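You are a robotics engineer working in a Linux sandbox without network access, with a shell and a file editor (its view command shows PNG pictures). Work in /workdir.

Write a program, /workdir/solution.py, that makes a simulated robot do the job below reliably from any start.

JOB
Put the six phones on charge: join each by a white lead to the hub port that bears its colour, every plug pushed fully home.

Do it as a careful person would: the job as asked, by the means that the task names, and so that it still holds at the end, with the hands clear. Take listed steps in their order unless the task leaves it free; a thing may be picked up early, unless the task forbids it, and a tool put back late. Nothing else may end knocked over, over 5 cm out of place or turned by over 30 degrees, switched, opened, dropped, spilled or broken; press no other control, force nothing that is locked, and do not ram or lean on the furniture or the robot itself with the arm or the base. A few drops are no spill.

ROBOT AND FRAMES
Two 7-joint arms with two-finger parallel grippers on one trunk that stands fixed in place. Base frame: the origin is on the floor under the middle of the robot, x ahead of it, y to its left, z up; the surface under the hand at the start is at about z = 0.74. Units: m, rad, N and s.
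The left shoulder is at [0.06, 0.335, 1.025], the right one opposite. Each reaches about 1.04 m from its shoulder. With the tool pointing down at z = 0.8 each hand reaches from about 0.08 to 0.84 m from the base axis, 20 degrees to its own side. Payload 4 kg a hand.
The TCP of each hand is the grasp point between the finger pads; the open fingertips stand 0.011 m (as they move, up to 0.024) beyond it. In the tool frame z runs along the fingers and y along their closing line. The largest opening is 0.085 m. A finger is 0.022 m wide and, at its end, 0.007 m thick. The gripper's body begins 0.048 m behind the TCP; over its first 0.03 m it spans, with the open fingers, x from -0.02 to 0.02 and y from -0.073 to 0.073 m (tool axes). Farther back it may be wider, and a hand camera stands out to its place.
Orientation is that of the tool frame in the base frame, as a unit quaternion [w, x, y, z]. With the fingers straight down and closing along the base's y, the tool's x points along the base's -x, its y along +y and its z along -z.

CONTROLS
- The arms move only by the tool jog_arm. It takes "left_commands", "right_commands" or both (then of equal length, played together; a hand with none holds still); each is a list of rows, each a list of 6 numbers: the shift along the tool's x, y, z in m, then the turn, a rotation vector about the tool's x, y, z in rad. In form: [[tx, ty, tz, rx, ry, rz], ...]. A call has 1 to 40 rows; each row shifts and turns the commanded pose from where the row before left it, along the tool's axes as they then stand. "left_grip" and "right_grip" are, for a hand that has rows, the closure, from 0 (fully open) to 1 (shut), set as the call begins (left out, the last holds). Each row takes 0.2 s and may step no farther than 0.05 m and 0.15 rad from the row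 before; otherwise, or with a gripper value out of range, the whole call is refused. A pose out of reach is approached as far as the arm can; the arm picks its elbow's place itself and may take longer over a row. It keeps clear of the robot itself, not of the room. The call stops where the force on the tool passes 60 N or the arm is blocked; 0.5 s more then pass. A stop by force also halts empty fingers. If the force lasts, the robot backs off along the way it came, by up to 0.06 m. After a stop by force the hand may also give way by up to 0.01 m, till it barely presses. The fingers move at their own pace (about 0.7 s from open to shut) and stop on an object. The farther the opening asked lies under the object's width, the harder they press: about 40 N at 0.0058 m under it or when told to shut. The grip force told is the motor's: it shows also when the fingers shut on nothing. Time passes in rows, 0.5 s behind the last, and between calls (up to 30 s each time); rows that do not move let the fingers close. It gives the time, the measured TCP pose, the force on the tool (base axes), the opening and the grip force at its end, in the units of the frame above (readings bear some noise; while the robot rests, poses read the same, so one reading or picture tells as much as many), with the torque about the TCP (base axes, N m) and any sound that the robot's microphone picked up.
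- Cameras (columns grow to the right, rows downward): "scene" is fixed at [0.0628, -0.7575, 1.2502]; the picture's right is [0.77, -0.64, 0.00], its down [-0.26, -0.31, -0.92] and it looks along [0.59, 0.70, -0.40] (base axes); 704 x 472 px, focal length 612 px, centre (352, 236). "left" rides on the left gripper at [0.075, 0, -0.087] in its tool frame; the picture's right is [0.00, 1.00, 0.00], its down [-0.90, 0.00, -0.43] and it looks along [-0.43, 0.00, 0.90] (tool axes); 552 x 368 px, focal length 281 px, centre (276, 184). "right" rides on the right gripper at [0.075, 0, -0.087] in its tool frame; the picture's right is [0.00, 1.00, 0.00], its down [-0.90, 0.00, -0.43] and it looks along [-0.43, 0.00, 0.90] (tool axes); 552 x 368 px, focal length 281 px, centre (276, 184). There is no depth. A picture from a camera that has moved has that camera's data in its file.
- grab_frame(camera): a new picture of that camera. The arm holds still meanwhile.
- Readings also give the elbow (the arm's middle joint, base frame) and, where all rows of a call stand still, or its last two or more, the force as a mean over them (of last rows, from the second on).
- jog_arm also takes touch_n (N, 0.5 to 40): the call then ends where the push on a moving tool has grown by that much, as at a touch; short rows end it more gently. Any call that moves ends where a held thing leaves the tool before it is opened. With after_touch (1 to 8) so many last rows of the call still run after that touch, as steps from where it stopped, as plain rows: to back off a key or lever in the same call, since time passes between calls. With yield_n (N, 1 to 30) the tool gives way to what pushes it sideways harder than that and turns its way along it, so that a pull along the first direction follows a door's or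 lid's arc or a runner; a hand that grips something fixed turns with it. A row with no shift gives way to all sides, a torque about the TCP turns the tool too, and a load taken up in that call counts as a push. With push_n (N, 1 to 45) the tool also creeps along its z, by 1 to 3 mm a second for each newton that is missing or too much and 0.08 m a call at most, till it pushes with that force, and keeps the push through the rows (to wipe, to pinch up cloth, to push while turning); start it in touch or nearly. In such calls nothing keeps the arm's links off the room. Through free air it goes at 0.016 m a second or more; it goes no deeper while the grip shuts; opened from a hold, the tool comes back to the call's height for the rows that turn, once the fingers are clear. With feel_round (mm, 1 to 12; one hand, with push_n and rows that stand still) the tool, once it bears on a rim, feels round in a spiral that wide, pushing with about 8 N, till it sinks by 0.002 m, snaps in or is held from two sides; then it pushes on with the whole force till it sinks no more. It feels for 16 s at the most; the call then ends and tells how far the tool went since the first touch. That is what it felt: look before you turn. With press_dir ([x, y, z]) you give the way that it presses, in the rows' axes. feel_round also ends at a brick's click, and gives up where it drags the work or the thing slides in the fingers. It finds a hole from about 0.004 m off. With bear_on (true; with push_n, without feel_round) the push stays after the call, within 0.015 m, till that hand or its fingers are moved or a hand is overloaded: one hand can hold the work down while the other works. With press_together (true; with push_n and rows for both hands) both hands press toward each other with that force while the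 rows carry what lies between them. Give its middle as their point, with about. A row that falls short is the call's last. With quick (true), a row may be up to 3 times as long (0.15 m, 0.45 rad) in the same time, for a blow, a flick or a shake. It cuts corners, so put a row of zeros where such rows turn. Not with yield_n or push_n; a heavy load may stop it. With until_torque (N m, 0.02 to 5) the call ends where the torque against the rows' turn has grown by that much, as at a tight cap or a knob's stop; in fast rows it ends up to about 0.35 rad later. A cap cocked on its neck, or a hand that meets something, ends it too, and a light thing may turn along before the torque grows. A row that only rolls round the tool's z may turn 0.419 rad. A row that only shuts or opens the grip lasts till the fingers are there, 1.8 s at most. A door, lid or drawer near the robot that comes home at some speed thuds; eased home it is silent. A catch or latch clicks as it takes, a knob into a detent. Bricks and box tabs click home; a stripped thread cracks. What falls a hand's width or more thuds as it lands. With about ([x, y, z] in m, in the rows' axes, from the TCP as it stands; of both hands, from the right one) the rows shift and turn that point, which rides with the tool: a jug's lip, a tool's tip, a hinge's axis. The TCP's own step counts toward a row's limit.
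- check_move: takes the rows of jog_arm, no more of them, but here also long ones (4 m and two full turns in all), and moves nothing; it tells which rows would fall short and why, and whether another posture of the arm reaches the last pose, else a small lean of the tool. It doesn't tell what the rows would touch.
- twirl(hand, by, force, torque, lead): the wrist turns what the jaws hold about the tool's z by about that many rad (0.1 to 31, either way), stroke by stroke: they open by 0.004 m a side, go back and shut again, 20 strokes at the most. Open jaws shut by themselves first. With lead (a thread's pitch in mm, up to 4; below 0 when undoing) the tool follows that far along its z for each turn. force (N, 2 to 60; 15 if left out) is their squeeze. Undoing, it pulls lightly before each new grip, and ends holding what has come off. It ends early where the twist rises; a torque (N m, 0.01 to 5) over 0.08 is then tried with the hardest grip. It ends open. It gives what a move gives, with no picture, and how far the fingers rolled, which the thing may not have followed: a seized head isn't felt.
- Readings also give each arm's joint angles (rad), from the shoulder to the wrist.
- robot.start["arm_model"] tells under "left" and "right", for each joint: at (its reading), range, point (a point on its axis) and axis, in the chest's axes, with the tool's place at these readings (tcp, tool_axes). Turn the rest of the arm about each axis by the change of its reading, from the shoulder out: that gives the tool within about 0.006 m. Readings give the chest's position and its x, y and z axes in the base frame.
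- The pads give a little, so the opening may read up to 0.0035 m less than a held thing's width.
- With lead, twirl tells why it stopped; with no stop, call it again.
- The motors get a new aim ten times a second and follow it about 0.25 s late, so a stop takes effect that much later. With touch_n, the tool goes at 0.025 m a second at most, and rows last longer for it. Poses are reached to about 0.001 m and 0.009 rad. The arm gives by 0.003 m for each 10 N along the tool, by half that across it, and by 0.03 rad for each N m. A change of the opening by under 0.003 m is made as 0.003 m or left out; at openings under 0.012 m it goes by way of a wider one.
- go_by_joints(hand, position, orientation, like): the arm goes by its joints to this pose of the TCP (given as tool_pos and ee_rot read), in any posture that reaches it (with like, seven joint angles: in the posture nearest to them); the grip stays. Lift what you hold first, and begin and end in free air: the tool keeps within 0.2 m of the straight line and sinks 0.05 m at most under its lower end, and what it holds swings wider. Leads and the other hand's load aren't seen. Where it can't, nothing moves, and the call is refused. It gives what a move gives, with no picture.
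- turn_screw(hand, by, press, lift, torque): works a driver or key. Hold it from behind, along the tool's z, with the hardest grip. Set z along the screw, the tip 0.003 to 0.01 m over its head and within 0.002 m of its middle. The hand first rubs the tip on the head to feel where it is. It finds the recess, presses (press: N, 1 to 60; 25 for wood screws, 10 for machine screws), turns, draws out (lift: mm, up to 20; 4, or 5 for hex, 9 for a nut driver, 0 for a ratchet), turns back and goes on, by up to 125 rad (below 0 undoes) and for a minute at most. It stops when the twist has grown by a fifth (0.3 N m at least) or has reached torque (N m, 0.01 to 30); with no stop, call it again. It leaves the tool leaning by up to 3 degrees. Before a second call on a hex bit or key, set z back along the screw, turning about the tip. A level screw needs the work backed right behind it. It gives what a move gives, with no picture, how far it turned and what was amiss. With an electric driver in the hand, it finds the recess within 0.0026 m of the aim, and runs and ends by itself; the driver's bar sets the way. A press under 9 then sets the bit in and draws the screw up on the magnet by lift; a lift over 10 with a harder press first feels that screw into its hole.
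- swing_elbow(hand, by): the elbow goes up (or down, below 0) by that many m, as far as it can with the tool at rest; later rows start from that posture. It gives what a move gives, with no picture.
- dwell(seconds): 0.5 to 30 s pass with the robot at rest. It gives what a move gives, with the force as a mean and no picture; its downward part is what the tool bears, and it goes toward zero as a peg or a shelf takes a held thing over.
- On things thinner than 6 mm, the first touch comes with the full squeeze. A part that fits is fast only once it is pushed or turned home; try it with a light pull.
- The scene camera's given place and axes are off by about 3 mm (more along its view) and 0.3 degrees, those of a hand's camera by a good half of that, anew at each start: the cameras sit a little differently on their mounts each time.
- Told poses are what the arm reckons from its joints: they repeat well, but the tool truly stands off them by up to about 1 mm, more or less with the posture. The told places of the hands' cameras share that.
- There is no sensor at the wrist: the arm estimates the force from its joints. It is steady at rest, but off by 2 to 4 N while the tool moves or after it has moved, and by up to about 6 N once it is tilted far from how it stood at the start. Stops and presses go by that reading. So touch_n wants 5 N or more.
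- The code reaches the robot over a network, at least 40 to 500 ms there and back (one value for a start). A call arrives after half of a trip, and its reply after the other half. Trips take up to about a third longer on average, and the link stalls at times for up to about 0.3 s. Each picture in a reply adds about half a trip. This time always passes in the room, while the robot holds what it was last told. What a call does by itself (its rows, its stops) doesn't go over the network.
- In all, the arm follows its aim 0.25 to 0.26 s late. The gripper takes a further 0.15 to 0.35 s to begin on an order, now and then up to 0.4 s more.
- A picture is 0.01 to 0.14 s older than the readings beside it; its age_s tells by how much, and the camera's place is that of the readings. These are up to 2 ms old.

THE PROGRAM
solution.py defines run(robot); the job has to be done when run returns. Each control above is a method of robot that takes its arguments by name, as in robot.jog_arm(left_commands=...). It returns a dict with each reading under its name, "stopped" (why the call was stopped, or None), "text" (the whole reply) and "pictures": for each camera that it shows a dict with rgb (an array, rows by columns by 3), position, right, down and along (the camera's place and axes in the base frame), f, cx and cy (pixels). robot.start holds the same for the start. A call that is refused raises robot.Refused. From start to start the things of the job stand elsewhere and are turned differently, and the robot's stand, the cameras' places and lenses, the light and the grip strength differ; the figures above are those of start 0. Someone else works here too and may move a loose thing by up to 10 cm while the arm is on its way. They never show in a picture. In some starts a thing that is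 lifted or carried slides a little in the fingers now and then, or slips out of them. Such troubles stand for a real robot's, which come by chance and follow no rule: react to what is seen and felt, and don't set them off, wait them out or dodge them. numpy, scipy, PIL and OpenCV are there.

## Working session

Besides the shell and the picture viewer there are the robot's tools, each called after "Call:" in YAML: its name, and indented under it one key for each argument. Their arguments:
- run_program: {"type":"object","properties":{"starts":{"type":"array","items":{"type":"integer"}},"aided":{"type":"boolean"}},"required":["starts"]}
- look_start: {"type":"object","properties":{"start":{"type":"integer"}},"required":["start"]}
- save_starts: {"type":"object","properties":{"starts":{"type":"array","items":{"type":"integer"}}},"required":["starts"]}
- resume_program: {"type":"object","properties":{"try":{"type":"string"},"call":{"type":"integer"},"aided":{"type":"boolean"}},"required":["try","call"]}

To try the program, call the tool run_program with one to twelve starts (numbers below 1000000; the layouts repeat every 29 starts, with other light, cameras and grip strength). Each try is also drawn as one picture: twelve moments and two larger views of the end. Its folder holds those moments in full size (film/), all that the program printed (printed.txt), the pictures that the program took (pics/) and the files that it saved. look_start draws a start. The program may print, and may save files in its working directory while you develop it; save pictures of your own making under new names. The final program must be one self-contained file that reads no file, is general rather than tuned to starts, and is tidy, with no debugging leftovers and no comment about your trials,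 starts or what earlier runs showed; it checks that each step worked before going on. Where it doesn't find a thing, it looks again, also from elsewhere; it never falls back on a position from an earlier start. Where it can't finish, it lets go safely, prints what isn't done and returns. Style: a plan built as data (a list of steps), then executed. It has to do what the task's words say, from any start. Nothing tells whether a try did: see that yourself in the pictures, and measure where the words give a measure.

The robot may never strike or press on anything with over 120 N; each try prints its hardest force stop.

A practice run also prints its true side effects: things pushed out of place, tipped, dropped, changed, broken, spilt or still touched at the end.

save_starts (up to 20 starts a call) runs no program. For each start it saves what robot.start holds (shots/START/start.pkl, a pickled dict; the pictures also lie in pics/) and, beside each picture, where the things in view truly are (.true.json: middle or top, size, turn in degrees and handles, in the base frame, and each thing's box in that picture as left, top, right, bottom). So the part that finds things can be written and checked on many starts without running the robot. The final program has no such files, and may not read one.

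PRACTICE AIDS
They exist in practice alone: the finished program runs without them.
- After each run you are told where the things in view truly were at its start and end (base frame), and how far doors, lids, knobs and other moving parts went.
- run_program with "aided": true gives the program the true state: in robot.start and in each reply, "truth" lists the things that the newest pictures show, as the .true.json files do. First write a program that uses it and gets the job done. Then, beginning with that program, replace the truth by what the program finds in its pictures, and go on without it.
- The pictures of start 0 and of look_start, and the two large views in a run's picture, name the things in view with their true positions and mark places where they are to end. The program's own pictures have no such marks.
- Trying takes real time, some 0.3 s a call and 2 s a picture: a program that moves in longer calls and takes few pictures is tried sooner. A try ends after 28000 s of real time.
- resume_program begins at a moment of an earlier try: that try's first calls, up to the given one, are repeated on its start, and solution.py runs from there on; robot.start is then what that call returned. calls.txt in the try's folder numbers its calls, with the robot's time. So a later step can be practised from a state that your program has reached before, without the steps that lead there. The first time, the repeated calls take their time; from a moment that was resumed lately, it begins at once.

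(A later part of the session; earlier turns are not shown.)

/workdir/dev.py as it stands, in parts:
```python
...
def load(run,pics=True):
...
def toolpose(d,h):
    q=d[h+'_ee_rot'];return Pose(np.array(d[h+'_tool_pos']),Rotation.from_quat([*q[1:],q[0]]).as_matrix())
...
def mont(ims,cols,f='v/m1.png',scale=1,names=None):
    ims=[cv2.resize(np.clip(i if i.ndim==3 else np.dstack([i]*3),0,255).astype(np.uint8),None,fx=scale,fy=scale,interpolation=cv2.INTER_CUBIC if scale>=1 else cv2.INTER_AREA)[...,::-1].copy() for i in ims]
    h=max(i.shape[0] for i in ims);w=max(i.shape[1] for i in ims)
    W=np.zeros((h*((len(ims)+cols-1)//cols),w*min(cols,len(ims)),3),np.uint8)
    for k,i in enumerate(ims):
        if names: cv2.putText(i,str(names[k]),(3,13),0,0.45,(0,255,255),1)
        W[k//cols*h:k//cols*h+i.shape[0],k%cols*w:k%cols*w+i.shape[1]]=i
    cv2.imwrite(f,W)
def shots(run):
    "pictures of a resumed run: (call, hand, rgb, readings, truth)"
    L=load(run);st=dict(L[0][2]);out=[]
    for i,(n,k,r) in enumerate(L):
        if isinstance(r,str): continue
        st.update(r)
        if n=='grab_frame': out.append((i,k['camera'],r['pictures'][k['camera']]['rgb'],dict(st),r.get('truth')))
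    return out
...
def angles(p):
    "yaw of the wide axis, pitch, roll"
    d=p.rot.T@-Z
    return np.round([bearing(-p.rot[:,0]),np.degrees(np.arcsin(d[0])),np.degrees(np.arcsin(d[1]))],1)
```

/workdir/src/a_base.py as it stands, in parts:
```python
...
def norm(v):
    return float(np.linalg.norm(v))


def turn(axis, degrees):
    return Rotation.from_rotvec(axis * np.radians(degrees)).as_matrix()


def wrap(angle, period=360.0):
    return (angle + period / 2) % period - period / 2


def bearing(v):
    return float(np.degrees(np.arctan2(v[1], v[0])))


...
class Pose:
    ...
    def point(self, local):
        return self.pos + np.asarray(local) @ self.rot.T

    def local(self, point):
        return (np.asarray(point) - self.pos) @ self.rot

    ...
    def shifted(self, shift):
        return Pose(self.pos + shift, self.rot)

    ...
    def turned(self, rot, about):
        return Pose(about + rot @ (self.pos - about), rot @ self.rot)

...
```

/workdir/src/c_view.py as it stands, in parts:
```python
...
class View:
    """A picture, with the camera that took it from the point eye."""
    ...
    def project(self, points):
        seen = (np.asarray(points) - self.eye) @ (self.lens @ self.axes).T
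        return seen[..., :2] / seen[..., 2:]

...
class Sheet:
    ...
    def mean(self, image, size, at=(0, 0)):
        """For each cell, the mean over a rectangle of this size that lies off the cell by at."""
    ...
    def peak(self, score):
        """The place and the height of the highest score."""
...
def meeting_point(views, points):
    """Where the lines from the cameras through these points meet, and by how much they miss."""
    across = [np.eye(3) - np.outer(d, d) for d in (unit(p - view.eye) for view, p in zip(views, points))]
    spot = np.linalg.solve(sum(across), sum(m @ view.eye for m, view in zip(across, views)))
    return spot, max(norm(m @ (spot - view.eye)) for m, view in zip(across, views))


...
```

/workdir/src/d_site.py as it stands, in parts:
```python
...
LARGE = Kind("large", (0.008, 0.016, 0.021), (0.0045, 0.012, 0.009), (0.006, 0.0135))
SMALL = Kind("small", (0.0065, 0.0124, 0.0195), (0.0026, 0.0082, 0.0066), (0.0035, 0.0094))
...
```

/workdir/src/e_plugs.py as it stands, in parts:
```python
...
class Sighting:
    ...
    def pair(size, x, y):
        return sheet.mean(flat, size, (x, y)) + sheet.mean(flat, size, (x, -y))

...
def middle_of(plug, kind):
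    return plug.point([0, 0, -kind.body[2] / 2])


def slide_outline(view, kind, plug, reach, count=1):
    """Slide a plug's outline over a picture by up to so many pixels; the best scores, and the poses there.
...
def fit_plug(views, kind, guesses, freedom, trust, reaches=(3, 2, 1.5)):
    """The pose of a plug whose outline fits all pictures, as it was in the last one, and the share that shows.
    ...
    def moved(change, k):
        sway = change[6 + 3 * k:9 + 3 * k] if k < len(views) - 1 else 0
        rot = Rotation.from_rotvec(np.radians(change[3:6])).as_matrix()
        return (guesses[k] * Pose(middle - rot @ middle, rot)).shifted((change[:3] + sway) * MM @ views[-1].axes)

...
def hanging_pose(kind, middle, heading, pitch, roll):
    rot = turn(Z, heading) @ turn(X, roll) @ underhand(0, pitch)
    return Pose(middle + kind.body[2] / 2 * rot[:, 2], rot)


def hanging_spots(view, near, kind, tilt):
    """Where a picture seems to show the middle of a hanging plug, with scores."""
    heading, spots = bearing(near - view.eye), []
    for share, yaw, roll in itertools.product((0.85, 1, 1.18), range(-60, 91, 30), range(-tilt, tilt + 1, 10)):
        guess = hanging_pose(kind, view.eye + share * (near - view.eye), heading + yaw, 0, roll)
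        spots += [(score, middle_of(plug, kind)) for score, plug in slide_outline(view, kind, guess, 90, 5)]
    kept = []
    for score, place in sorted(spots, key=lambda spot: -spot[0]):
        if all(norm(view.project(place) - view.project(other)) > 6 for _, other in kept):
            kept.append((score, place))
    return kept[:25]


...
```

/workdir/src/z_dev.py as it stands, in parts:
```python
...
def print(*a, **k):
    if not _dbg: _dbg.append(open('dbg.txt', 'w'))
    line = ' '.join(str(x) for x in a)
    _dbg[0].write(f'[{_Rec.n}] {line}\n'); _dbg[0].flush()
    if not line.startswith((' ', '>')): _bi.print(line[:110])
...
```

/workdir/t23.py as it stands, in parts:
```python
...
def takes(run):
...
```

```bash
cd /workdir && cat runs/019_start1/printed.txt | tail -5; for s in 0 2 3 4 7; do echo "== $s"; grep -v "push \|held \|near \|far \|REFUSED\|touch\|hole" runs/019_start$s/dbg.txt | cut -c1-150 | tail -22; done; cat t21.py
```

```text
USING TRUTH [12. -7.  5.] 127.0 4
USING TRUTH [13.  0. 13.] 48.0 3
take its other plug: the hanging plug was lost from sight
== 0
[697] > pick a lead up 1195.5
[701]   plugs left
[705]   plugs right [ 0.746 -0.194] 0 0.93 0.00 c0.90;
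[713]    width 0.0
[715] pick a lead up: the fingers missed the plug
[715] > pick a lead up 1226.2
[719]   plugs left
[723]   plugs right [ 0.746 -0.194] 0 0.93 0.00 c2.89;
[731]    width 0.0
[733] pick a lead up: the fingers missed the plug
[733] > pick a lead up 1257.1
[737]   plugs left
[741]   plugs right [ 0.746 -0.193] 2 0.94 0.00 c4.88;
[743] pick a lead up: the left arm has no safe way to [0.767 0.049 1.047]
[743] > pick a lead up 1280.5
[747]   plugs left
[751]   plugs right [ 0.746 -0.194] 2 0.94 0.00 c4.87;
[753] pick a lead up: the left arm has no safe way to [0.767 0.049 1.047]
[753] > pick a lead up 1299.8
[757]   plugs left
[761]   plugs right [ 0.746 -0.193] 2 0.91 0.00 c4.94;
[763] pick a lead up: the left arm has no safe way to [0.767 0.049 1.047]
== 2
[160]    hang left [ 2. -3. 10.] ypr [-22.  27. -11.]
[166] > hold both plugs tip first 354.1
[168]    release lean 51.386551651812105 51.0
[179]    hang left [ 3. -1. 10.] ypr [-22.  27. -11.]
[185] > hold both plugs tip first 394.4
[187]    release lean 51.229185004333765 51.0
[198]    hang left [ 2. -3. 10.] ypr [-21.  27. -11.]
[204] > hold both plugs tip first 435.8
[206]    release lean 51.67366811457966 52.0
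[217]    hang left [ 2. -4.  9.] ypr [-21.  27. -11.]
[224] > hold both plugs tip first 477.5
[226]    release lean 51.27143080576969 51.0
[237]    hang left [ 2. -2.  9.] ypr [-21.  27. -11.]
[244] > hold both plugs tip first 519.2
[246]    release lean 51.49468441690649 51.0
[257]    hang left [ 2. -5.  8.] ypr [-21.  27. -11.]
[263] > hold both plugs tip first 559.6
[265]    release lean 51.89474420890182 52.0
[276]    hang left [ 2. -5.  8.] ypr [-21.  27. -11.]
[282] > hold both plugs tip first 600.7
[284]    release lean 51.35110237752533 51.0
[295]    hang left [ 2. -3.  9.] ypr [-22.  27. -11.]
== 3
[654] > take its other plug 1539.4
[664] USING TRUTH [ 23. -13.  21.] 113.0 50
[664]    presenting anew -67 [ 0.023 -0.013  0.021]
[671] USING TRUTH [ 3. -1.  0.] 147.0 50
[674] take its other plug: the hanging plug was lost from sight
[674] > take its other plug 1590.3
[684] USING TRUTH [23. -9. 21.] 113.0 50
[684]    presenting anew -67 [ 0.023 -0.009  0.021]
[691]    hang left [18. 11. 35.] ypr [-69.  -6. -28.]
[691] USING TRUTH [ 7. -4. -1.] 147.0 50
[694] take its other plug: the hanging plug was lost from sight
[694] > take its other plug 1643.0
[704] USING TRUTH [ 22. -15.  21.] 114.0 51
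[704]    presenting anew -66 [ 0.022 -0.015  0.021]
[711]    hang left [15. 14. 34.] ypr [-40. -12.  -2.]
[711] USING TRUTH [ 2.  1. -1.] 147.0 50
[714] take its other plug: the hanging plug was lost from sight
[714] > take its other plug 1696.7
[724] USING TRUTH [ 21. -17.  20.] 114.0 51
[724]    presenting anew -66 [ 0.021 -0.017  0.02 ]
[731] USING TRUTH [3. 1. 0.] 147.0 51
[734] take its other plug: the hanging plug was lost from sight
== 4
[694] pick a lead up: the fingers missed the plug
[694] > pick a lead up 1387.1
[698]   plugs left
[702]   plugs right [ 0.508 -0.458] -82 0.92 0.40 c1.88; [ 0.686 -0.5  ] -167 0.68 0.35 c2.27;
[710]    width 0.0
[712] pick a lead up: the fingers missed the plug
[712] > pick a lead up 1421.0
[716]   plugs left
[720]   plugs right [ 0.508 -0.458] -82 0.92 0.27 c3.50; [ 0.685 -0.5  ] -167 0.75 0.32 c2.07;
[723] pick a lead up: the plug is not where it was
[723] > pick a lead up 1450.6
[727]   plugs left
[731]   plugs right [ 0.509 -0.458] -82 0.92 0.23 c3.40; [ 0.684 -0.5  ] -167 0.74 0.31 c4.06; [ 0.409 -0.504] 47 0.71 0.12 c-0.48;
[734] pick a lead up: the plug is not where it was
[734] > pick a lead up 1479.3
[738]   plugs left
[742]   plugs right [ 0.508 -0.459] -84 0.94 0.24 c3.39; [ 0.684 -0.501] -167 0.70 0.25 c3.95;
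[747]   plugs left
[756]   plugs right
[760]   plugs left
[764]   plugs right [ 0.189 -0.057] 85 0.76 0.09 c-0.78;
[767] pick a lead up: the plug is not where it was
== 7
[134] > pick a lead up 272.8
[138]   plugs left [0.717 0.129] 28 0.96 0.00 c-1.47; [0.625 0.173] 4 0.88 0.00 c-1.31;
[149] > take its other plug 317.6
[161] USING TRUTH [25.  4. 20.] -21.0 44
[164] take its other plug: the hanging plug was lost from sight
[164] > take its other plug 360.4
[176] USING TRUTH [20.  1. 19.] -22.0 45
[179] take its other plug: the hanging plug was lost from sight
[179] > take its other plug 405.3
[189] USING TRUTH [21.  5. 19.] -21.0 45
[192] take its other plug: the hanging plug was lost from sight
[192] > take its other plug 438.3
[202] USING TRUTH [21.  6. 19.] -21.0 45
[205] take its other plug: the hanging plug was lost from sight
[205] > take its other plug 472.9
[215]    hang right [ 46. 111. -25.] ypr [78. -1. -1.]
[215] USING TRUTH [21. -2. 19.] -22.0 44
[218] take its other plug: the hanging plug was lost from sight
[218] > take its other plug 506.8
[228]    hang right [-21.  52.  33.] ypr [77. -1. 31.]
[228] USING TRUTH [21.  5. 19.] -22.0 45
[231] take its other plug: the hanging plug was lost from sight
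# hanging sightings: build cache (python3 t21.py make run...) / test
from dev import *
import dev,os
from multiprocessing import Pool
def raw(v): return (dict(rgb=v.rgb.astype(np.uint8),right=v.axes[0],down=v.axes[1],along=v.axes[2],f=v.lens[0,0],cx=v.lens[0,2]+.5,cy=v.lens[1,2]+.5),v.eye)
def make(run):
    L=load('runs/'+run,False);V=views('runs/'+run);out=[]
    for k in range(len(V)-1):
        a,b=V[k],V[k+1];h=a[1];kind=LARGE if h=='left' else SMALL
        if b[1]==h and L[a[0]-1][0]=='dwell' and L[b[0]-1][0]=='dwell' and L[a[0]-1][1]['seconds']>2 and a[4]:
            P=toolpose(b[3],h);d=P.rot[:,2]*(1,1,0);near=P.point(CAMERA)-.17*(Z-unit(d))
            T=[min([x for x in g[4] if x['name'].startswith(kind.name) and x['centre'][2]>.755],key=lambda x:norm(np.array(x['centre'])-near),default=None) for g in (a,b)]
            if T[1] and norm(np.array(T[1]['centre'])-near)<.12: out.append((run,b[0],kind.name,near,[raw(a[2]),raw(b[2])],T))
    pickle.dump(out,open(f'/tmp/hang_{run}.pkl','wb'));return len(out)
def data():
    D=[];seen=[]
    for f in sorted(glob.glob('/tmp/hang_*.pkl')):
        for d in pickle.load(open(f,'rb')):
            key=(d[0],d[2],d[5][1]['yaw']//4,(d[5][1].get('tilt') or 0)//4,round(d[3][1],2))
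            if key not in seen: seen.append(key);D.append(d)
    return D
def test(d):
    run,i,kn,near,R,T=d;kind=LARGE if kn=='large' else SMALL;V=[View(*r) for r in R];t=time.time()
    p=hanging_plug(V,near,kind);x=T[1];sw=(np.array(x['centre'])-T[0]['centre'])*1e3 if T[0] else None
    if p is None: return 99,f'{run} {i} {kn} NONE {x["yaw"]} {x.get("tilt")}',time.time()-t,0
    e=(p.point([0,0,-.011])-x['centre'])*1e3;ey=wrap(bearing(p.rot[:,1])-x['yaw'],180);tl=np.degrees(np.arccos(-p.rot[2,2]))
    return max(norm(e),abs(ey)/3,abs(tl-(x.get('tilt') or 0))/2),f'{run} {i} {kn} sh {hanging_plug.share:.2f} e {e.round(1)} yaw {wrap(x["yaw"],180):.0f}{ey:+.0f} tilt {tl:.0f}/{x.get("tilt")} sway {sw}',time.time()-t,hanging_plug.share
if __name__=='__main__':
    if sys.argv[1:2]==['make']:
        for r in sys.argv[2:]: print(r,make(r))
    else:
        D=data()
        with Pool(2) as P: R=P.map(test,D,1)
        for r in R:
            if r[0]>4.6: print(r[1])
        print(len(R),'median',np.median([r[0] for r in R]).round(2),'p90',np.percentile([r[0] for r in R],90).round(2),'time',np.mean([r[2] for r in R]).round(1),'min good share',min(r[3] for r in R if r[0]<4.6))
```

View /workdir/runs/019_start1/film.png

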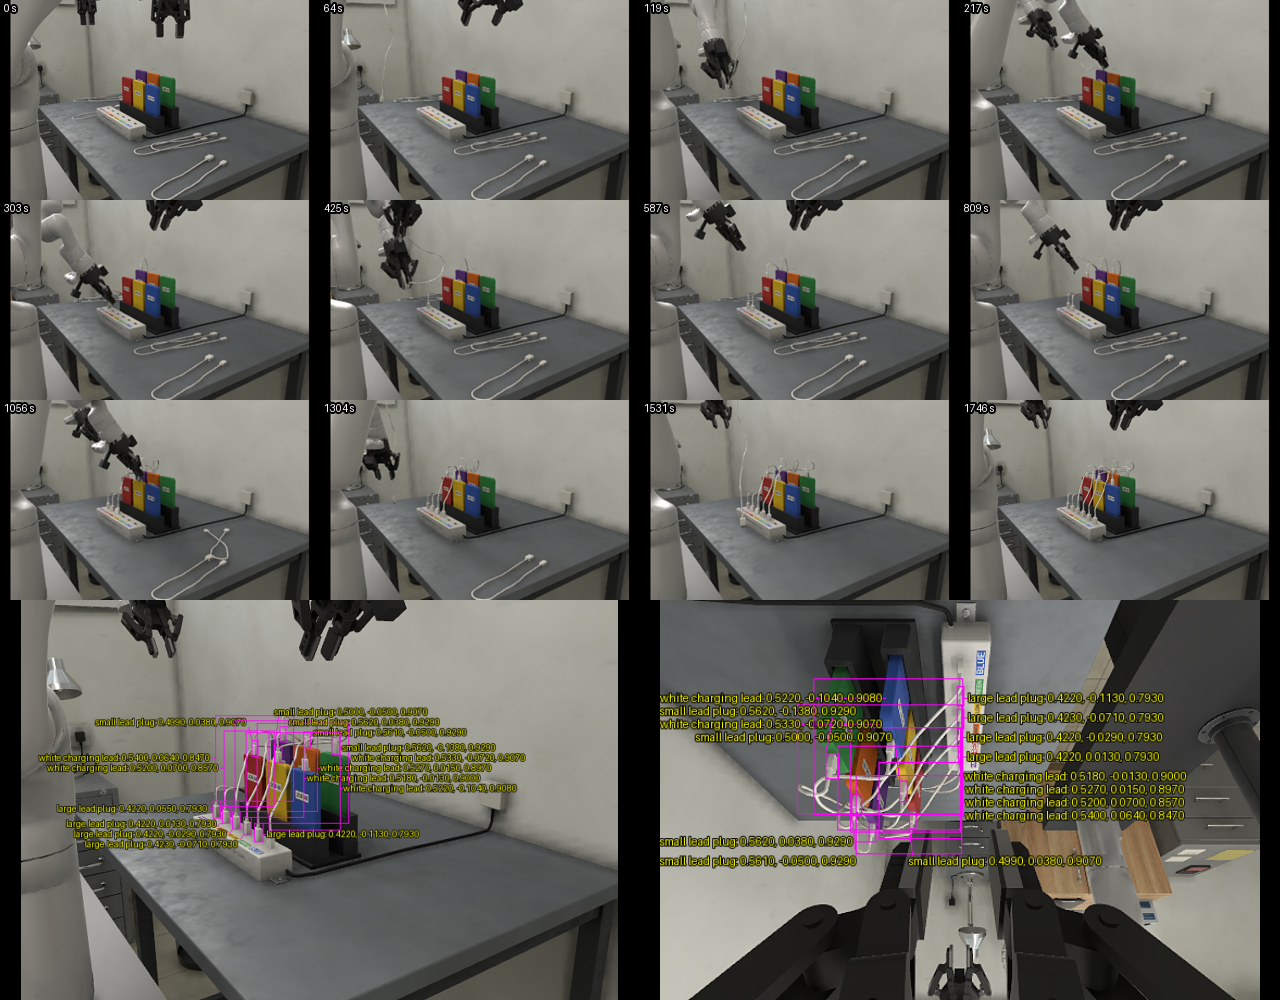

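```bash
cd /workdir && export OMP_NUM_THREADS=1 OPENBLAS_NUM_THREADS=1 && cat > t24.py <<'E'
from t21 import *
S=[]
for f in sorted(glob.glob('/tmp/hang_*.pkl')):
    for d in pickle.load(open(f,'rb')):
        T=d[5]
        if T[0]: S.append((norm(np.array(T[1]['centre'])-T[0]['centre'])*1e3,wrap(T[1]['yaw']-T[0]['yaw'],180),d[0],d[1]))
S.sort(reverse=True);print(len(S));print([(round(a,1),b,c[4:],d) for a,b,c,d in S[:14]])
for i,h,rgb,st,T in shots('runs/020_start2'):
    P=toolpose(st,'right');x=[t for t in T or [] if t['name'].startswith('small') and t['centre'][2]>.9]
    print(i,h,[(P.local(t['centre']).round(4),t.get('tilt')) for t in x])
E
python3 t24.py; cat runs/020_start2/dbg.txt; time python3 t21.py
```

```text
112
[(47.6, -2.0, 'start0', 530), (2.8, 0.0, 'start0', 34), (2.0, -1.0, 'start3', 433), (1.7, 0.0, 'start0', 156), (1.4, 0.0, 'start4', 458), (1.4, 0.0, 'start1', 36), (1.4, 0.0, 'start0', 278), (1.4, -1.0, 'start2', 34), (1.4, 0.0, 'start3', 580), (1.0, 1.0, 'start4', 323), (1.0, 1.0, 'start1', 615), (1.0, 0.0, 'start4', 165), (1.0, 0.0, 'start1', 622), (1.0, 0.0, 'start1', 330)]
4 left [(array([ 0.0054, -0.0001,  0.019 ]), 31)]
11 left [(array([ 0.0052, -0.0001,  0.0197]), 31)]
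14 left [(array([ 0.0052, -0.0001,  0.0197]), 31)]
16 left [(array([ 0.0061, -0.0001,  0.0196]), 31)]
18 left [(array([ 0.0052, -0.0001,  0.0197]), 31)]
20 left [(array([ 0.0052, -0.0001,  0.0197]), 31)]
24 left [(array([0.0053, 0.    , 0.0188]), 32)]
31 left [(array([ 0.0053, -0.0001,  0.0198]), 32)]
34 left [(array([ 0.0053, -0.0001,  0.0198]), 32)]
38 left [(array([0.006 , 0.0001, 0.0189]), 32)]
41 left [(array([0.006 , 0.0001, 0.0189]), 32)]
43 left [(array([0.0058, 0.0002, 0.0188]), 32)]
45 left [(array([0.006 , 0.0001, 0.0189]), 32)]
48 left [(array([0.006 , 0.0001, 0.0189]), 32)]
52 left [(array([0.0052, 0.0002, 0.0192]), 32)]
60 left [(array([0.0061, 0.0002, 0.0193]), 32)]
65 left [(array([0.0061, 0.0002, 0.0192]), 32)]
67 left [(array([0.006 , 0.0002, 0.0192]), 32)]
69 left [(array([0.0061, 0.0002, 0.0192]), 32)]
71 left [(array([0.0061, 0.0002, 0.0193]), 32)]
[2] pulled 6 0 0.055 [-1.9  3.4 -1.2] [-0.4 -0.6 -3.1] True
[14]    hang left [ -4. -17. -16.] ypr [-11.  17.  -5.]
[14]     far 0.91 err [-0.  -0.6 -1.4] yaw 3 tilt 18/19
[16]     near 0.84 err [ 0.1 -1.  -1.4] yaw 3 tilt 18/19
[18]     near 0.69 err [-0.4 -1.8 -1.4] yaw 3 tilt 18/20
[20]     held 0.7 err [-0.  -2.2 -1. ] yaw 2 tilt 18/19 moved [ 0.8 -0.3  0.4] grip [ 0.8  0.3 -5.9] lean 41
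[22] pulled 12 0 0.041 [-1.1  1.4  3.2] [-1.  -0.8 -6.2] True
[34]    hang left [ -8. -22. -31.] ypr [-2. 16. -3.]
[34]     far 0.89 err [ 0.3 -0.8 -0.8] yaw 2 tilt 16/17
[34]    presenting anew -2 [-0.008 -0.022 -0.031]
[41]    hang left [ 3. -1.  1.] ypr [-2. 15. -4.]
[41]     far 0.9 err [ 0.1 -0.4 -1.1] yaw 2 tilt 16/17
[43]     near 0.84 err [ 0.3 -1.  -1.1] yaw 2 tilt 16/17
[45]     near 0.76 err [-0.7 -1.7 -1.1] yaw 1 tilt 15/18
[48]     held 0.64 err [-0.  -1.6 -1.1] yaw 1 tilt 15/17 moved [-1.2  0.1 -0.6] grip [ 1.  -0.1 -2.7] lean 39
[50] pulled 6 35 0.021 [-2.1  3.5  1.9] [-0.7  0.4 -4. ] True
[65]    hang left [ 5.  1. -4.] ypr [ 1.  4. -3.]
[65]     far 0.87 err [-0.3 -0.1 -0.9] yaw 3 tilt 5/6
[67]     near 0.85 err [-0.1 -0.6 -0.9] yaw 3 tilt 5/6
[69]     near 0.66 err [-0.2 -1.9 -0.9] yaw 3 tilt 5/6
[71]     held 0.59 err [-0.1 -1.6 -1.2] yaw 3 tilt 5/6 moved [0.4 0.4 0.2] grip [ 1.1 -0.4 -4.5] lean 35
016_start0 556 small sh 0.88 e [ 1.   4.8 -5.1] yaw 86+2 tilt 16/19 sway [0. 0. 0.]
016_start1 252 small NONE 91.0 57
016_start2 34 small sh 0.85 e [-0.2  2.8 -3.7] yaw 9+2 tilt 0/1 sway [-1. -1.  0.]
019_start0 530 large sh 0.59 e [ 76.4 -16.2  16.5] yaw -4+89 tilt 25/4 sway [-37.  30.   0.]
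019_start1 57 large sh 0.83 e [ 0.3 -3.8 -3.5] yaw -34+3 tilt 3/3 sway [0. 0. 0.]
019_start1 350 large sh 0.83 e [-0.3  4.   3.7] yaw -53-4 tilt 2/4 sway [0. 0. 0.]
019_start3 178 large sh 0.76 e [0.  6.8 7.1] yaw -52-5 tilt 3/4 sway [0. 0. 0.]
019_start3 453 small sh 0.80 e [ -1.5 -10.    9.9] yaw 51+7 tilt 2/5 sway [0. 0. 0.]
019_start3 644 large NONE 115.0 51
019_start3 651 large NONE 146.0 50
019_start3 671 large NONE 147.0 50
019_start3 684 large NONE 113.0 50
019_start3 691 large NONE 147.0 50
019_start4 58 large sh 0.77 e [0.5 5.  3.7] yaw -54-4 tilt 2/3 sway [0. 0. 0.]
019_start4 451 small sh 0.58 e [-18.7  50.2  29.5] yaw -54-33 tilt 31/20 sway [0. 0. 0.]
019_start7 161 small sh 0.79 e [ 1.1  4.1 -3.5] yaw -21+8 tilt 44/44 sway [0. 0. 0.]
019_start7 176 small sh 0.78 e [ 0.9  3.9 -3.6] yaw -22+10 tilt 44/45 sway [0. 0. 0.]
019_start7 189 small sh 0.82 e [ 1.1  7.1 -6.1] yaw -21+12 tilt 44/45 sway [0. 0. 0.]
76 median 1.97 p90 37.69 time 6.0 min good share 0.6684603239931816
real	3m54.186s
user	7m35.222s
sys	0m0.642s
```

```bash
cd /workdir && export OMP_NUM_THREADS=1 OPENBLAS_NUM_THREADS=1 && cat > t25.py <<'E'
from t21 import *
D={(d[0],d[1]):d for f in glob.glob('/tmp/hang_*.pkl') for d in pickle.load(open(f,'rb'))}
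ims=[];names=[]
for key in (('016_start1',252),('019_start3',644),('019_start3',651),('019_start4',451),('019_start7',161)):
    run,i,kn,near,R,T=D[key]
    for r,t in zip(R,T):
        v=View(*r);c=v.project(np.array((t or T[1])['centre'])).round().astype(int)
        ims.append(cv2.warpAffine(v.rgb,np.float32([[3,0,-(c[0]-50)*3],[0,3,-(c[1]-50)*3]]),(300,300),flags=cv2.INTER_CUBIC));names.append(f'{run} {i}')
mont(ims,4,names=names)
E
python3 t25.py
```

```text
(no output)
```

View /workdir/v/m1.png

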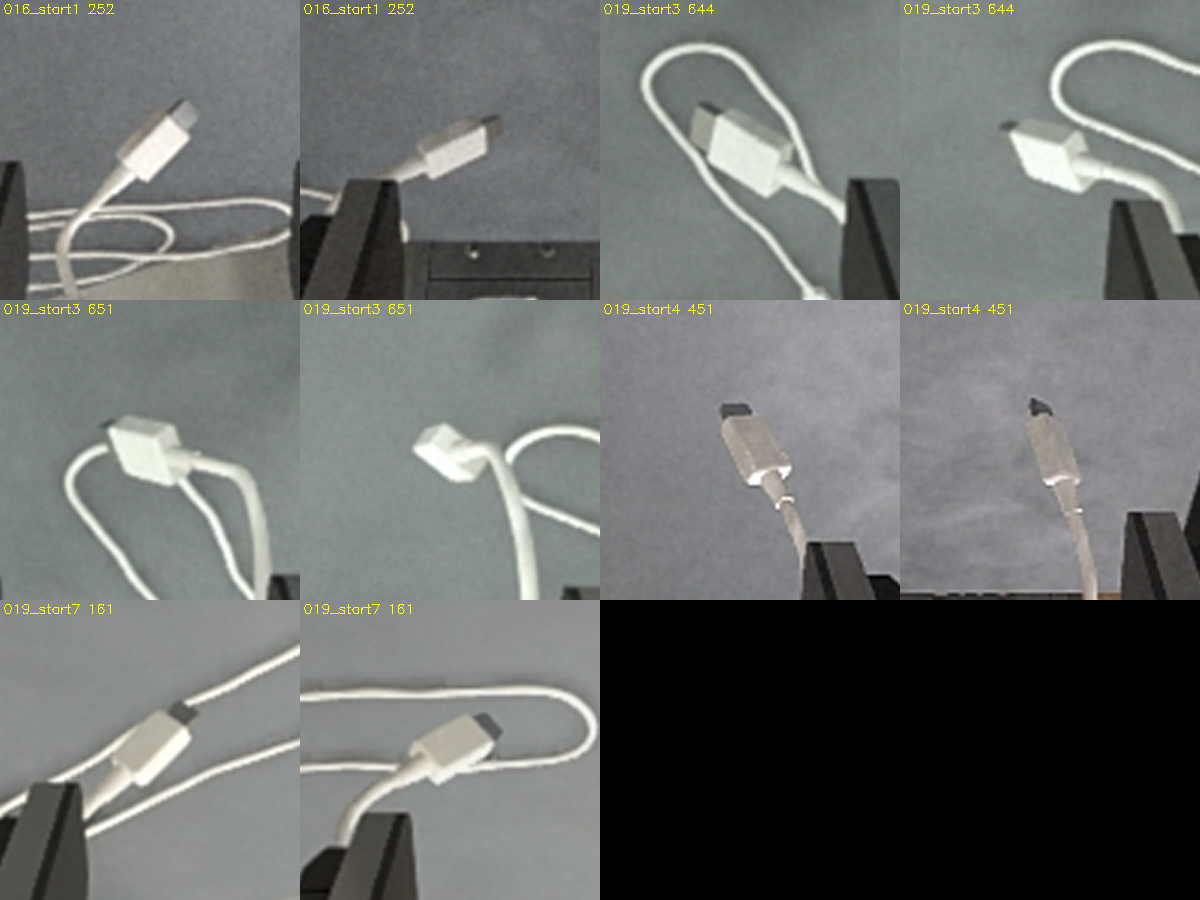

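```bash
cd /workdir && export OMP_NUM_THREADS=1 OPENBLAS_NUM_THREADS=1 && cat > t26.py <<'E'
from t21 import *
D={(d[0],d[1]):d for f in glob.glob('/tmp/hang_*.pkl') for d in pickle.load(open(f,'rb'))}
for key in (('016_start1',252),('019_start3',644),('019_start3',651),('019_start3',671),('019_start4',451),('019_start7',161)):
    run,i,kn,near,R,T=D[key];kind=LARGE if kn=='large' else SMALL;V=[View(*r) for r in R];c=np.array(T[1]['centre'])
    t=time.time();S=[hanging_spots(v,near,kind,60) for v in V];t=time.time()-t
    print(key,kn,((c-near)*1e3).round(),[[(k,round(s,2),round(norm(v.project(p)-v.project(c)))) for k,(s,p) in enumerate(sp) if norm(v.project(p)-v.project(c))<9] for v,sp in zip(V,S)],[round(sp[0][0],2) for sp in S],round(t,1))
    t=time.time();M=[]
    for yaw,pitch,roll in itertools.product(range(-80,81,20),range(-60,61,20),range(-60,61,10)):
        g=hanging_pose(kind,c,bearing(c-V[-1].eye)+yaw,pitch,roll);sc,pl=zip(*(slide_outline(v,kind,g,6)[0] for v in V))
        M.append((np.mean(sc),(yaw,pitch,roll),Pose(meeting_point(V,[p.pos for p in pl])[0],g.rot)))
    M.sort(key=lambda m:-m[0]);t=time.time()-t
    for s,a,g in M[:5]:
        p,sh=fit_plug(V,kind,[g]*2,[20]*6,.6);print('   ',round(s,2),a,round(sh,2),((p.point([0,0,-.011])-c)*1e3).round(1),angles(p),round(t,1))
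E
python3 t26.py
```

```text
('016_start1', 252) small [24. 34. 24.] [[(2, 0.24, 2), (21, 0.11, 7)], [(12, 0.13, 7)]] [0.37, 0.34] 5.4
    0.57 (-80, -60, 0) 0.84 [ 0.4 -0.  -0.4] [  9.2 -56.2  -5.4] 2.5
    0.57 (40, 40, 0) 0.59 [-1.5 -9.5  9. ] [125.5  43.1  -1.4] 2.5
    0.55 (-80, -60, 10) 0.84 [ 0.4  0.2 -0.5] [  9.3 -56.2  -5.4] 2.5
    0.52 (80, 60, 30) 0.65 [ -0.2 -13.9  13.1] [127.1  43.8 -26.6] 2.5
    0.51 (40, 40, -10) 0.6 [ -1.8 -10.3   9.4] [125.3  43.7   0.8] 2.5
('019_start3', 644) large [21. -9. 32.] [[(6, 0.16, 4), (9, 0.13, 8)], []] [0.33, 0.28] 5.6
    0.47 (-80, 40, 30) 0.79 [ 0.9 -1.6 -0. ] [-177.6   42.7  -21.2] 3.0
    0.41 (-80, 60, 10) 0.78 [ 0.8 -1.4  0.1] [-177.5   43.   -20.9] 3.0
    0.41 (-60, 40, 30) 0.67 [ 0.2 -6.4 -4.1] [-176.3   37.9  -24.6] 3.0
    0.4 (-80, 40, 20) 0.79 [ 0.9 -1.6 -0. ] [-177.6   42.7  -21.1] 3.0
    0.4 (-60, 40, 20) 0.8 [ 0.9 -1.5  0. ] [-177.6   42.8  -21.1] 3.0
('019_start3', 651) large [ 6. -0. 10.] [[], [(3, 0.24, 4), (6, 0.17, 6)]] [0.4, 0.35] 5.7
    0.56 (-40, 40, 30) 0.79 [-0.2 -1.7 -0.7] [-145.8   43.3  -20.8] 2.8
    0.4 (-40, 40, 20) 0.79 [-0.2 -1.7 -0.7] [-145.7   43.3  -20.8] 2.8
    0.39 (-20, 40, 20) 0.61 [ 3.1 -7.7 -6.8] [-136.9   28.2  -32.2] 2.8
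    0.36 (-20, 40, 30) 0.47 [ 0.1 -3.4 -7.4] [-139.2   28.8  -35.4] 2.8
    0.33 (0, 40, -10) 0.37 [ 4.8 -4.8  1.4] [-75.6  37.4  13.8] 2.8
('019_start3', 671) large [ 3. -0. 11.] [[], [(3, 0.25, 6)]] [0.31, 0.33] 5.5
    0.55 (-40, 40, 30) 0.79 [ 0.8 -2.4 -1.4] [-145.5   43.2  -21.1] 2.8
    0.4 (-20, 40, 30) 0.58 [  3.9 -10.5  -9.4] [-137.5   28.7  -32.7] 2.8
    0.37 (-20, 40, 20) 0.52 [3.  9.8 9.6] [-126.9   36.2  -21.2] 2.8
    0.36 (-40, 40, 20) 0.79 [ 0.8 -2.3 -1.4] [-145.4   43.2  -21.1] 2.8
    0.34 (-60, 40, 40) 0.5 [ 0.1 -4.8 -2.8] [-156.9   36.8  -28.6] 2.8
('019_start4', 451) small [-15.  14.  23.] [[(2, 0.35, 7), (6, 0.2, 2)], [(18, 0.14, 1), (19, 0.14, 6)]] [0.48, 0.45] 5.7
    0.36 (-60, 0, -30) 0.76 [-0.9  1.7  0.5] [35.7  4.4 19.5] 2.8
    0.35 (-60, 0, -20) 0.76 [-1.   1.9  0.3] [36.   4.1 19.5] 2.8
    0.29 (-40, 0, -20) 0.77 [-1.   2.1  0.2] [36.6  4.  19.5] 2.8
    0.27 (-20, -20, -20) 0.53 [0.2 3.9 0.3] [ 69.4 -11.4  19.3] 2.8
    0.25 (80, -20, 20) 0.49 [-0.4 -3.1  4.5] [176.  -19.  -17.4] 2.8
('019_start7', 161) small [26.  4. 31.] [[(1, 0.36, 0)], [(3, 0.28, 1)]] [0.41, 0.38] 5.2
    0.58 (-20, 0, 40) 0.76 [ 1.   3.5 -3. ] [ 72.9   3.4 -43. ] 2.6
    0.56 (0, 0, 50) 0.79 [ 1.1  4.1 -3.4] [ 73.6   3.1 -43.6] 2.6
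    0.51 (-40, -20, 40) 0.7 [ 0.6 -0.   0.1] [ 52.6 -14.  -39.3] 2.6
    0.49 (-20, -20, 50) 0.79 [ 1.1  4.2 -3.6] [ 73.2   3.5 -43.2] 2.6
    0.46 (-40, -40, 40) 0.73 [ 0.6 -0.   0.1] [ 51.4 -15.2 -38.8] 2.6
```

```bash
cd /workdir && export OMP_NUM_THREADS=1 OPENBLAS_NUM_THREADS=1 && cp -r src src_old2 && python3 - <<'E'
s=open('src/e_plugs.py').read()
a=s.index('def hanging_spots');
s=s[:a]+'''def upright_spots(view, near, kind):
    """Where a picture seems to show the middle of a plug that hangs about straight, with scores."""
    heading, spots = bearing(near - view.eye), []
    for share, yaw, roll in itertools.product((0.85, 1, 1.18), range(-60, 91, 30), range(-20, 21, 10)):
        guess = hanging_pose(kind, view.eye + share * (near - view.eye), heading + yaw, 0, roll)
        spots += [(score, middle_of(plug, kind)) for score, plug in slide_outline(view, kind, guess, 90, 5)]
    kept = []
    for score, place in sorted(spots, key=lambda spot: -spot[0]):
        if all(norm(view.project(place) - view.project(other)) > 6 for _, other in kept):
            kept.append((score, place))
    return kept[:25]


def bright_spots(view, near, kind):
    """Where a picture shows bright blobs of a plug's size near a place, with scores."""
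    scale = (near - view.eye) @ view.axes[2] / view.lens[0, 0]
    middle = view.project(near).astype(int)
    smooth = cv2.GaussianBlur(view.grey, (0, 0), 0.35 * kind.body[1] / scale)
    xx, yy, xy = (cv2.Sobel(smooth, -1, *order) for order in ((2, 0), (0, 2), (1, 1)))
    bulge = -(xx + yy) / 2 - np.hypot((xx - yy) / 2, xy)
    peaks = np.argwhere((bulge == cv2.dilate(bulge, np.ones((11, 11)))) & (bulge > 0))
    peaks = sorted((peak for peak in peaks if norm(peak[::-1] - middle) < 120), key=lambda peak: -bulge[tuple(peak)])
    return [(0.5 * bulge[tuple(peak)] / bulge[tuple(peaks[0])],
             near + scale * (peak[::-1] - view.project(near)) @ view.axes[:2]) for peak in peaks[:12]]


def paired_spots(views, near, kind, find_spots):
    """The likeliest places where spots of two pictures meet."""
    pairs = []
    for spots in itertools.product(*(find_spots(view, near, kind) for view in views)):
        scores, places = zip(*spots)
        place, miss = meeting_point(views, places)
        if miss < 0.004 and (np.abs(place - near) < (0.1, 0.1, 0.07)).all():
            pairs.append((sum(scores) - 30 * miss, place))
    places = []
    for _, place in sorted(pairs, key=lambda pair: -pair[0]):
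        if all(norm(place - other) > 0.008 for other in places):
            places.append(place)
    return places[:3]


def best_fit(views, kind, guesses, reach):
    """The pose of a plug that is within so many pixels of one of these guesses, and the share of it that shows."""
    matches = []
    for guess in guesses:
        scores, plugs = zip(*(slide_outline(view, kind, guess, reach)[0] for view in views))
        place, miss = meeting_point(views, [plug.pos for plug in plugs])
        matches.append((np.mean(scores) - 30 * miss, Pose(place, guess.rot)))
    fits = [fit_plug(views, kind, [guess] * len(views), [20] * 6, 0.6)
            for _, guess in sorted(matches, key=lambda match: -match[0])[:8]]
    return max(fits, key=lambda fit: fit[1], default=(None, 0))


def hanging_plug(views, near, kind):
    """The pose of a plug that hangs near a place, from two pictures; its x points back toward the last camera."""
    plug, share = None, 0
    for find_spots, tilt in ((upright_spots, 20), (bright_spots, 60)):
        if share < 0.78:
            tilts = [pair for pair in itertools.product(range(-tilt, tilt + 1, 20), range(-tilt, tilt + 1, 10))
                     if np.hypot(*pair) < 1.2 * tilt]
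            guesses = [hanging_pose(kind, place, bearing(place - views[-1].eye) + yaw, *pair) for pair in tilts
                       for place in paired_spots(views, near, kind, find_spots) for yaw in range(-80, 81, 20)]
            plug, share = max((plug, share), best_fit(views, kind, guesses, 6), key=lambda fit: fit[1])
    hanging_plug.share = share  # DEV
    if share < 0.6:
        return None
    return plug if plug.local(views[-1].eye)[0] > 0 else plug * Pose(np.zeros(3), turn(Z, 180))


def follow_plug(view, kind, last, reach):
    """The pose of a plug that may have shifted across the picture by so many pixels, and the share of it that shows."""
    fits = [fit_plug([view], kind, [guess], (1, 1, 0.05, 0.1, 0.1, 0.1), 0.3, (2, 1.5))
            for _, guess in slide_outline(view, kind, last, reach, 2)]
    return max(fits, key=lambda fit: fit[1] - 10 * norm(fit[0].pos - last.pos))


def follow_hanging(view, kind, last):
    """The same for a plug that hangs, and so keeps its height."""
    plug, share = follow_plug(view, kind, last, 24)
    sight = middle_of(plug, kind) - view.eye
    return plug.shifted(sight * (last.pos[2] - plug.pos[2]) / sight[2]), share


def refit_hanging(views, kind, last):
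    """The same from all pictures of the plug, unless the last one shows that it has moved."""
    turns = [Rotation.from_rotvec(last.rot @ np.radians(change)).as_matrix()
             for change in itertools.product((0, -14, 14), repeat=3)]
    together = best_fit(views, kind, [last.turned(rot, middle_of(last, kind)) for rot in turns], 14)
    alone = follow_hanging(views[-1], kind, last)
    return together if together[1] > 0.85 * alone[1] else alone
'''
s=s.replace('''            guesses = [hanging_pose(kind, place, bearing(place - views[-1].eye) + yaw, *pair) for pair in tilts
                       for place in paired_spots(views, near, kind, find_spots) for yaw in range(-80, 81, 20)]
''','''            guesses = [hanging_pose(kind, place, bearing(place - views[-1].eye) + yaw, *pair)
                       for place in paired_spots(views, near, kind, find_spots)
                       for yaw in range(-80, 81, 20) for pair in tilts]
''')
open('src/e_plugs.py','w').write(s)
E
ls /tmp/takes.pkl; cat > t23b.py <<'E'
from t21 import *
def one(d):
    run,i,kn,p,R,T=d;kind=LARGE if kn=='large' else SMALL;V=[View(*r) for r in R];p=Pose(*p);C=[np.array(t['centre']) for t in T];E={}
    def err(name,q,k): E[name]=np.append((q.point([0,0,-.011])-C[k])*1e3,[np.degrees(np.arccos(-q.rot[2,2]))-(T[k].get('tilt') or 0),wrap(bearing(q.rot[:,1])-T[k]['yaw'],180)])
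    err('far',p,1);t=time.time();q,sh=refit_hanging(V[:3],kind,p);t=time.time()-t;err('refit',q,2);a=follow_hanging(V[2],kind,p)[1]
    return E,sh,a,t
if __name__=='__main__':
    D=pickle.load(open('/tmp/takes.pkl','rb'))
    with Pool(2) as P: R=P.map(one,D,1)
    for k in R[0][0]:
        e=np.array([r[0][k] for r in R]);print(f'{k:10s} rms',np.sqrt((e**2).mean(0)).round(1),'mean z',e[:,2].mean().round(1),'max',np.abs(e).max(0).round(1),len(e))
    print('share',np.percentile([r[1] for r in R],[0,10,50,100]),'ratio',np.percentile([r[1]/r[2] for r in R],[0,10,50,100]),'t',np.mean([r[3] for r in R]))
E
python3 t23b.py; time python3 t21.py
```

```text
/tmp/takes.pkl
far        rms [0.5 1.5 1.3 1.  2.5] mean z -0.5 max [1.6 3.8 3.7 2.1 9.3] 53
refit      rms [0.5 1.1 0.6 0.8 2.3] mean z 0.0 max [1.  2.1 1.6 2.  8.8] 53
share [0.732  0.7608 0.8319 0.9144] ratio [0.9081 0.9517 1.0156 1.1851] t 0.5297760198701102
016_start0 556 small sh 0.88 e [ 1.   4.8 -5.1] yaw 86+2 tilt 16/19 sway [0. 0. 0.]
016_start2 34 small sh 0.85 e [-0.2  2.8 -3.7] yaw 9+2 tilt 0/1 sway [-1. -1.  0.]
019_start0 530 large sh 0.73 e [121.2  -2.9 -18.1] yaw -4-87 tilt 1/4 sway [-37.  30.   0.]
019_start1 57 large sh 0.83 e [ 0.3 -3.8 -3.5] yaw -34+3 tilt 3/3 sway [0. 0. 0.]
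019_start1 350 large sh 0.83 e [-0.3  4.   3.7] yaw -53-4 tilt 2/4 sway [0. 0. 0.]
019_start3 178 large sh 0.76 e [0.  6.8 7.1] yaw -52-5 tilt 3/4 sway [0. 0. 0.]
019_start3 453 small sh 0.80 e [ -1.5 -10.    9.9] yaw 51+7 tilt 2/5 sway [0. 0. 0.]
019_start4 58 large sh 0.77 e [0.5 5.  3.7] yaw -54-4 tilt 2/3 sway [0. 0. 0.]
019_start4 451 small NONE -54.0 20
019_start4 458 small NONE -27.0 19
019_start7 34 small NONE 8.0 8
019_start7 161 small sh 0.79 e [ 1.1  4.  -3.4] yaw -21+8 tilt 44/44 sway [0. 0. 0.]
019_start7 176 small sh 0.78 e [ 0.9  3.9 -3.6] yaw -22+9 tilt 44/45 sway [0. 0. 0.]
019_start7 189 small sh 0.82 e [ 1.1  7.1 -6.2] yaw -21+12 tilt 44/45 sway [0. 0. 0.]
76 median 1.82 p90 6.65 time 5.5 min good share 0.6669144854031508
real	3m31.939s
user	6m52.447s
sys	0m0.565s
```

```bash
cd /workdir && export OMP_NUM_THREADS=1 OPENBLAS_NUM_THREADS=1 && sed -i 's/< (0.1, 0.1, 0.07)).all()/< (0.07, 0.09, 0.07)).all()/' src/e_plugs.py && cat > t26.py <<'E'
from t21 import *
D={(d[0],d[1]):d for f in glob.glob('/tmp/hang_*.pkl') for d in pickle.load(open(f,'rb'))}
ims=[]
for key in (('019_start4',451),('019_start4',458),('019_start7',34)):
    run,i,kn,near,R,T=D[key];kind=LARGE if kn=='large' else SMALL;V=[View(*r) for r in R];c=np.array(T[1]['centre'])
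    for F in (upright_spots,bright_spots):
        S=[F(v,near,kind) for v in V]
        print(key,kn,((c-near)*1e3).round(),[[(k,round(s,2),round(norm(v.project(p)-v.project(c)))) for k,(s,p) in enumerate(sp) if norm(v.project(p)-v.project(c))<9] for v,sp in zip(V,S)],[round(sp[0][0],2) for sp in S],[round(norm(p-c)*1e3) for p in paired_spots(V,near,kind,F)])
    print(hanging_plug(V,near,kind) is None,hanging_plug.share)
    for v in V:
        p=v.project(near).round().astype(int);ims.append(cv2.warpAffine(v.rgb,np.float32([[1.5,0,-(p[0]-120)*1.5],[0,1.5,-(p[1]-100)*1.5]]),(360,300),flags=cv2.INTER_CUBIC))
mont(ims,2)
E
python3 t26.py
```

```text
('019_start4', 451) small [-15.  14.  23.] [[(2, 0.24, 2)], []] [0.38, 0.45] [46, 50, 58]
('019_start4', 451) small [-15.  14.  23.] [[(11, np.float32(0.13), 4)], []] [np.float32(0.5), np.float32(0.5)] [58, 9, 46]
True 0.5123373407961669
('019_start4', 458) small [-5.  3. 11.] [[(0, 0.44, 3)], []] [0.44, 0.32] [64, 76, 69]
('019_start4', 458) small [-5.  3. 11.] [[(0, np.float32(0.5), 8), (6, np.float32(0.17), 6)], []] [np.float32(0.5), np.float32(0.5)] [7, 62, 86]
True 0.5872333909956875
('019_start7', 34) small [ 1.  8. 16.] [[(1, 0.29, 4), (4, 0.2, 4)], []] [0.43, 0.38] [91, 27, 20]
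('019_start7', 34) small [ 1.  8. 16.] [[(1, np.float32(0.28), 8), (2, np.float32(0.28), 7)], [(2, np.float32(0.28), 7)]] [np.float32(0.5), np.float32(0.5)] [101, 7, 8]
True 0.5763204364456661
```

View /workdir/v/m1.png

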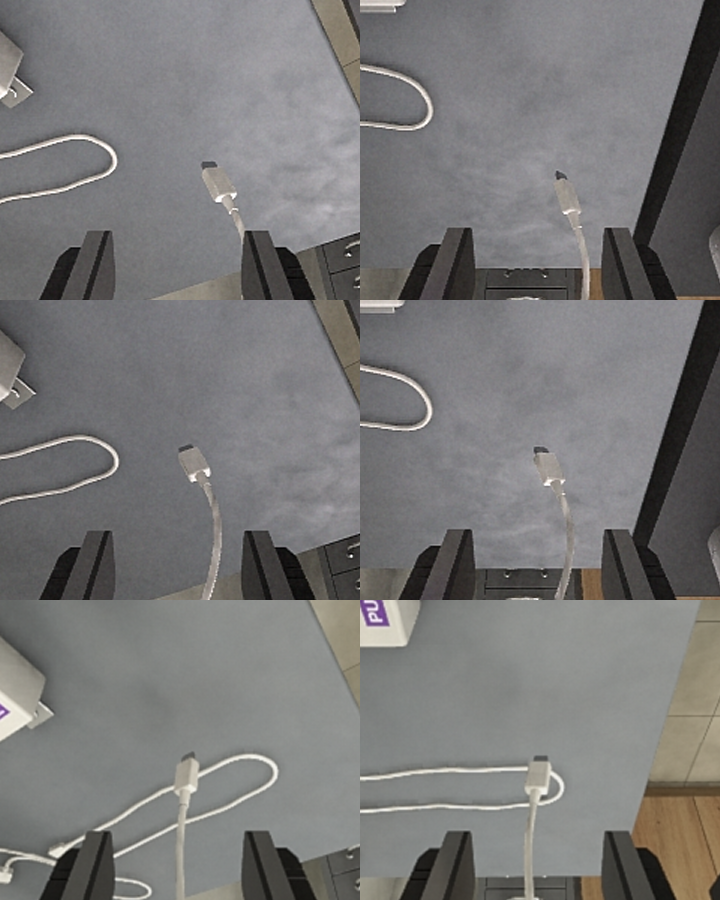

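```bash
cd /workdir && export OMP_NUM_THREADS=1 OPENBLAS_NUM_THREADS=1 && sed -i 's/best_fit(views, kind, guesses, 6)/best_fit(views, kind, guesses, 11)/' src/e_plugs.py && time python3 t21.py
```

```text
016_start0 556 small sh 0.88 e [ 1.   4.8 -5.1] yaw 86+2 tilt 16/19 sway [0. 0. 0.]
016_start2 34 small sh 0.85 e [-0.2  3.4 -4.2] yaw 9+2 tilt 0/1 sway [-1. -1.  0.]
019_start0 530 large sh 0.75 e [ 95.4 -91.  -35. ] yaw -4+63 tilt 62/4 sway [-37.  30.   0.]
019_start1 57 large sh 0.83 e [ 0.3 -3.6 -3.4] yaw -34+3 tilt 3/3 sway [0. 0. 0.]
019_start1 350 large sh 0.83 e [-0.3  4.   3.7] yaw -53-4 tilt 2/4 sway [0. 0. 0.]
019_start3 178 large sh 0.76 e [0.  7.1 7.4] yaw -52-5 tilt 3/4 sway [0. 0. 0.]
019_start3 453 small sh 0.80 e [ -1.5 -10.    9.9] yaw 51+7 tilt 2/5 sway [0. 0. 0.]
019_start4 58 large sh 0.77 e [0.5 5.  3.7] yaw -54-4 tilt 2/3 sway [0. 0. 0.]
019_start4 189 large sh 0.73 e [ 86.3 -41.5 -82.2] yaw -46-73 tilt 47/3 sway [0. 0. 0.]
019_start4 316 small sh 0.67 e [-0.2 -3.7  5.3] yaw 50+7 tilt 1/4 sway [0. 0. 0.]
019_start7 161 small sh 0.79 e [ 1.1  4.  -3.4] yaw -21+8 tilt 44/44 sway [0. 0. 0.]
019_start7 176 small sh 0.79 e [ 1.   3.7 -3.4] yaw -22+10 tilt 44/45 sway [0. 0. 0.]
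019_start7 189 small sh 0.82 e [ 1.1  7.1 -6.1] yaw -21+12 tilt 44/45 sway [0. 0. 0.]
76 median 1.84 p90 5.87 time 5.7 min good share 0.7135418010262398
real	3m41.552s
user	7m11.513s
sys	0m0.488s
```

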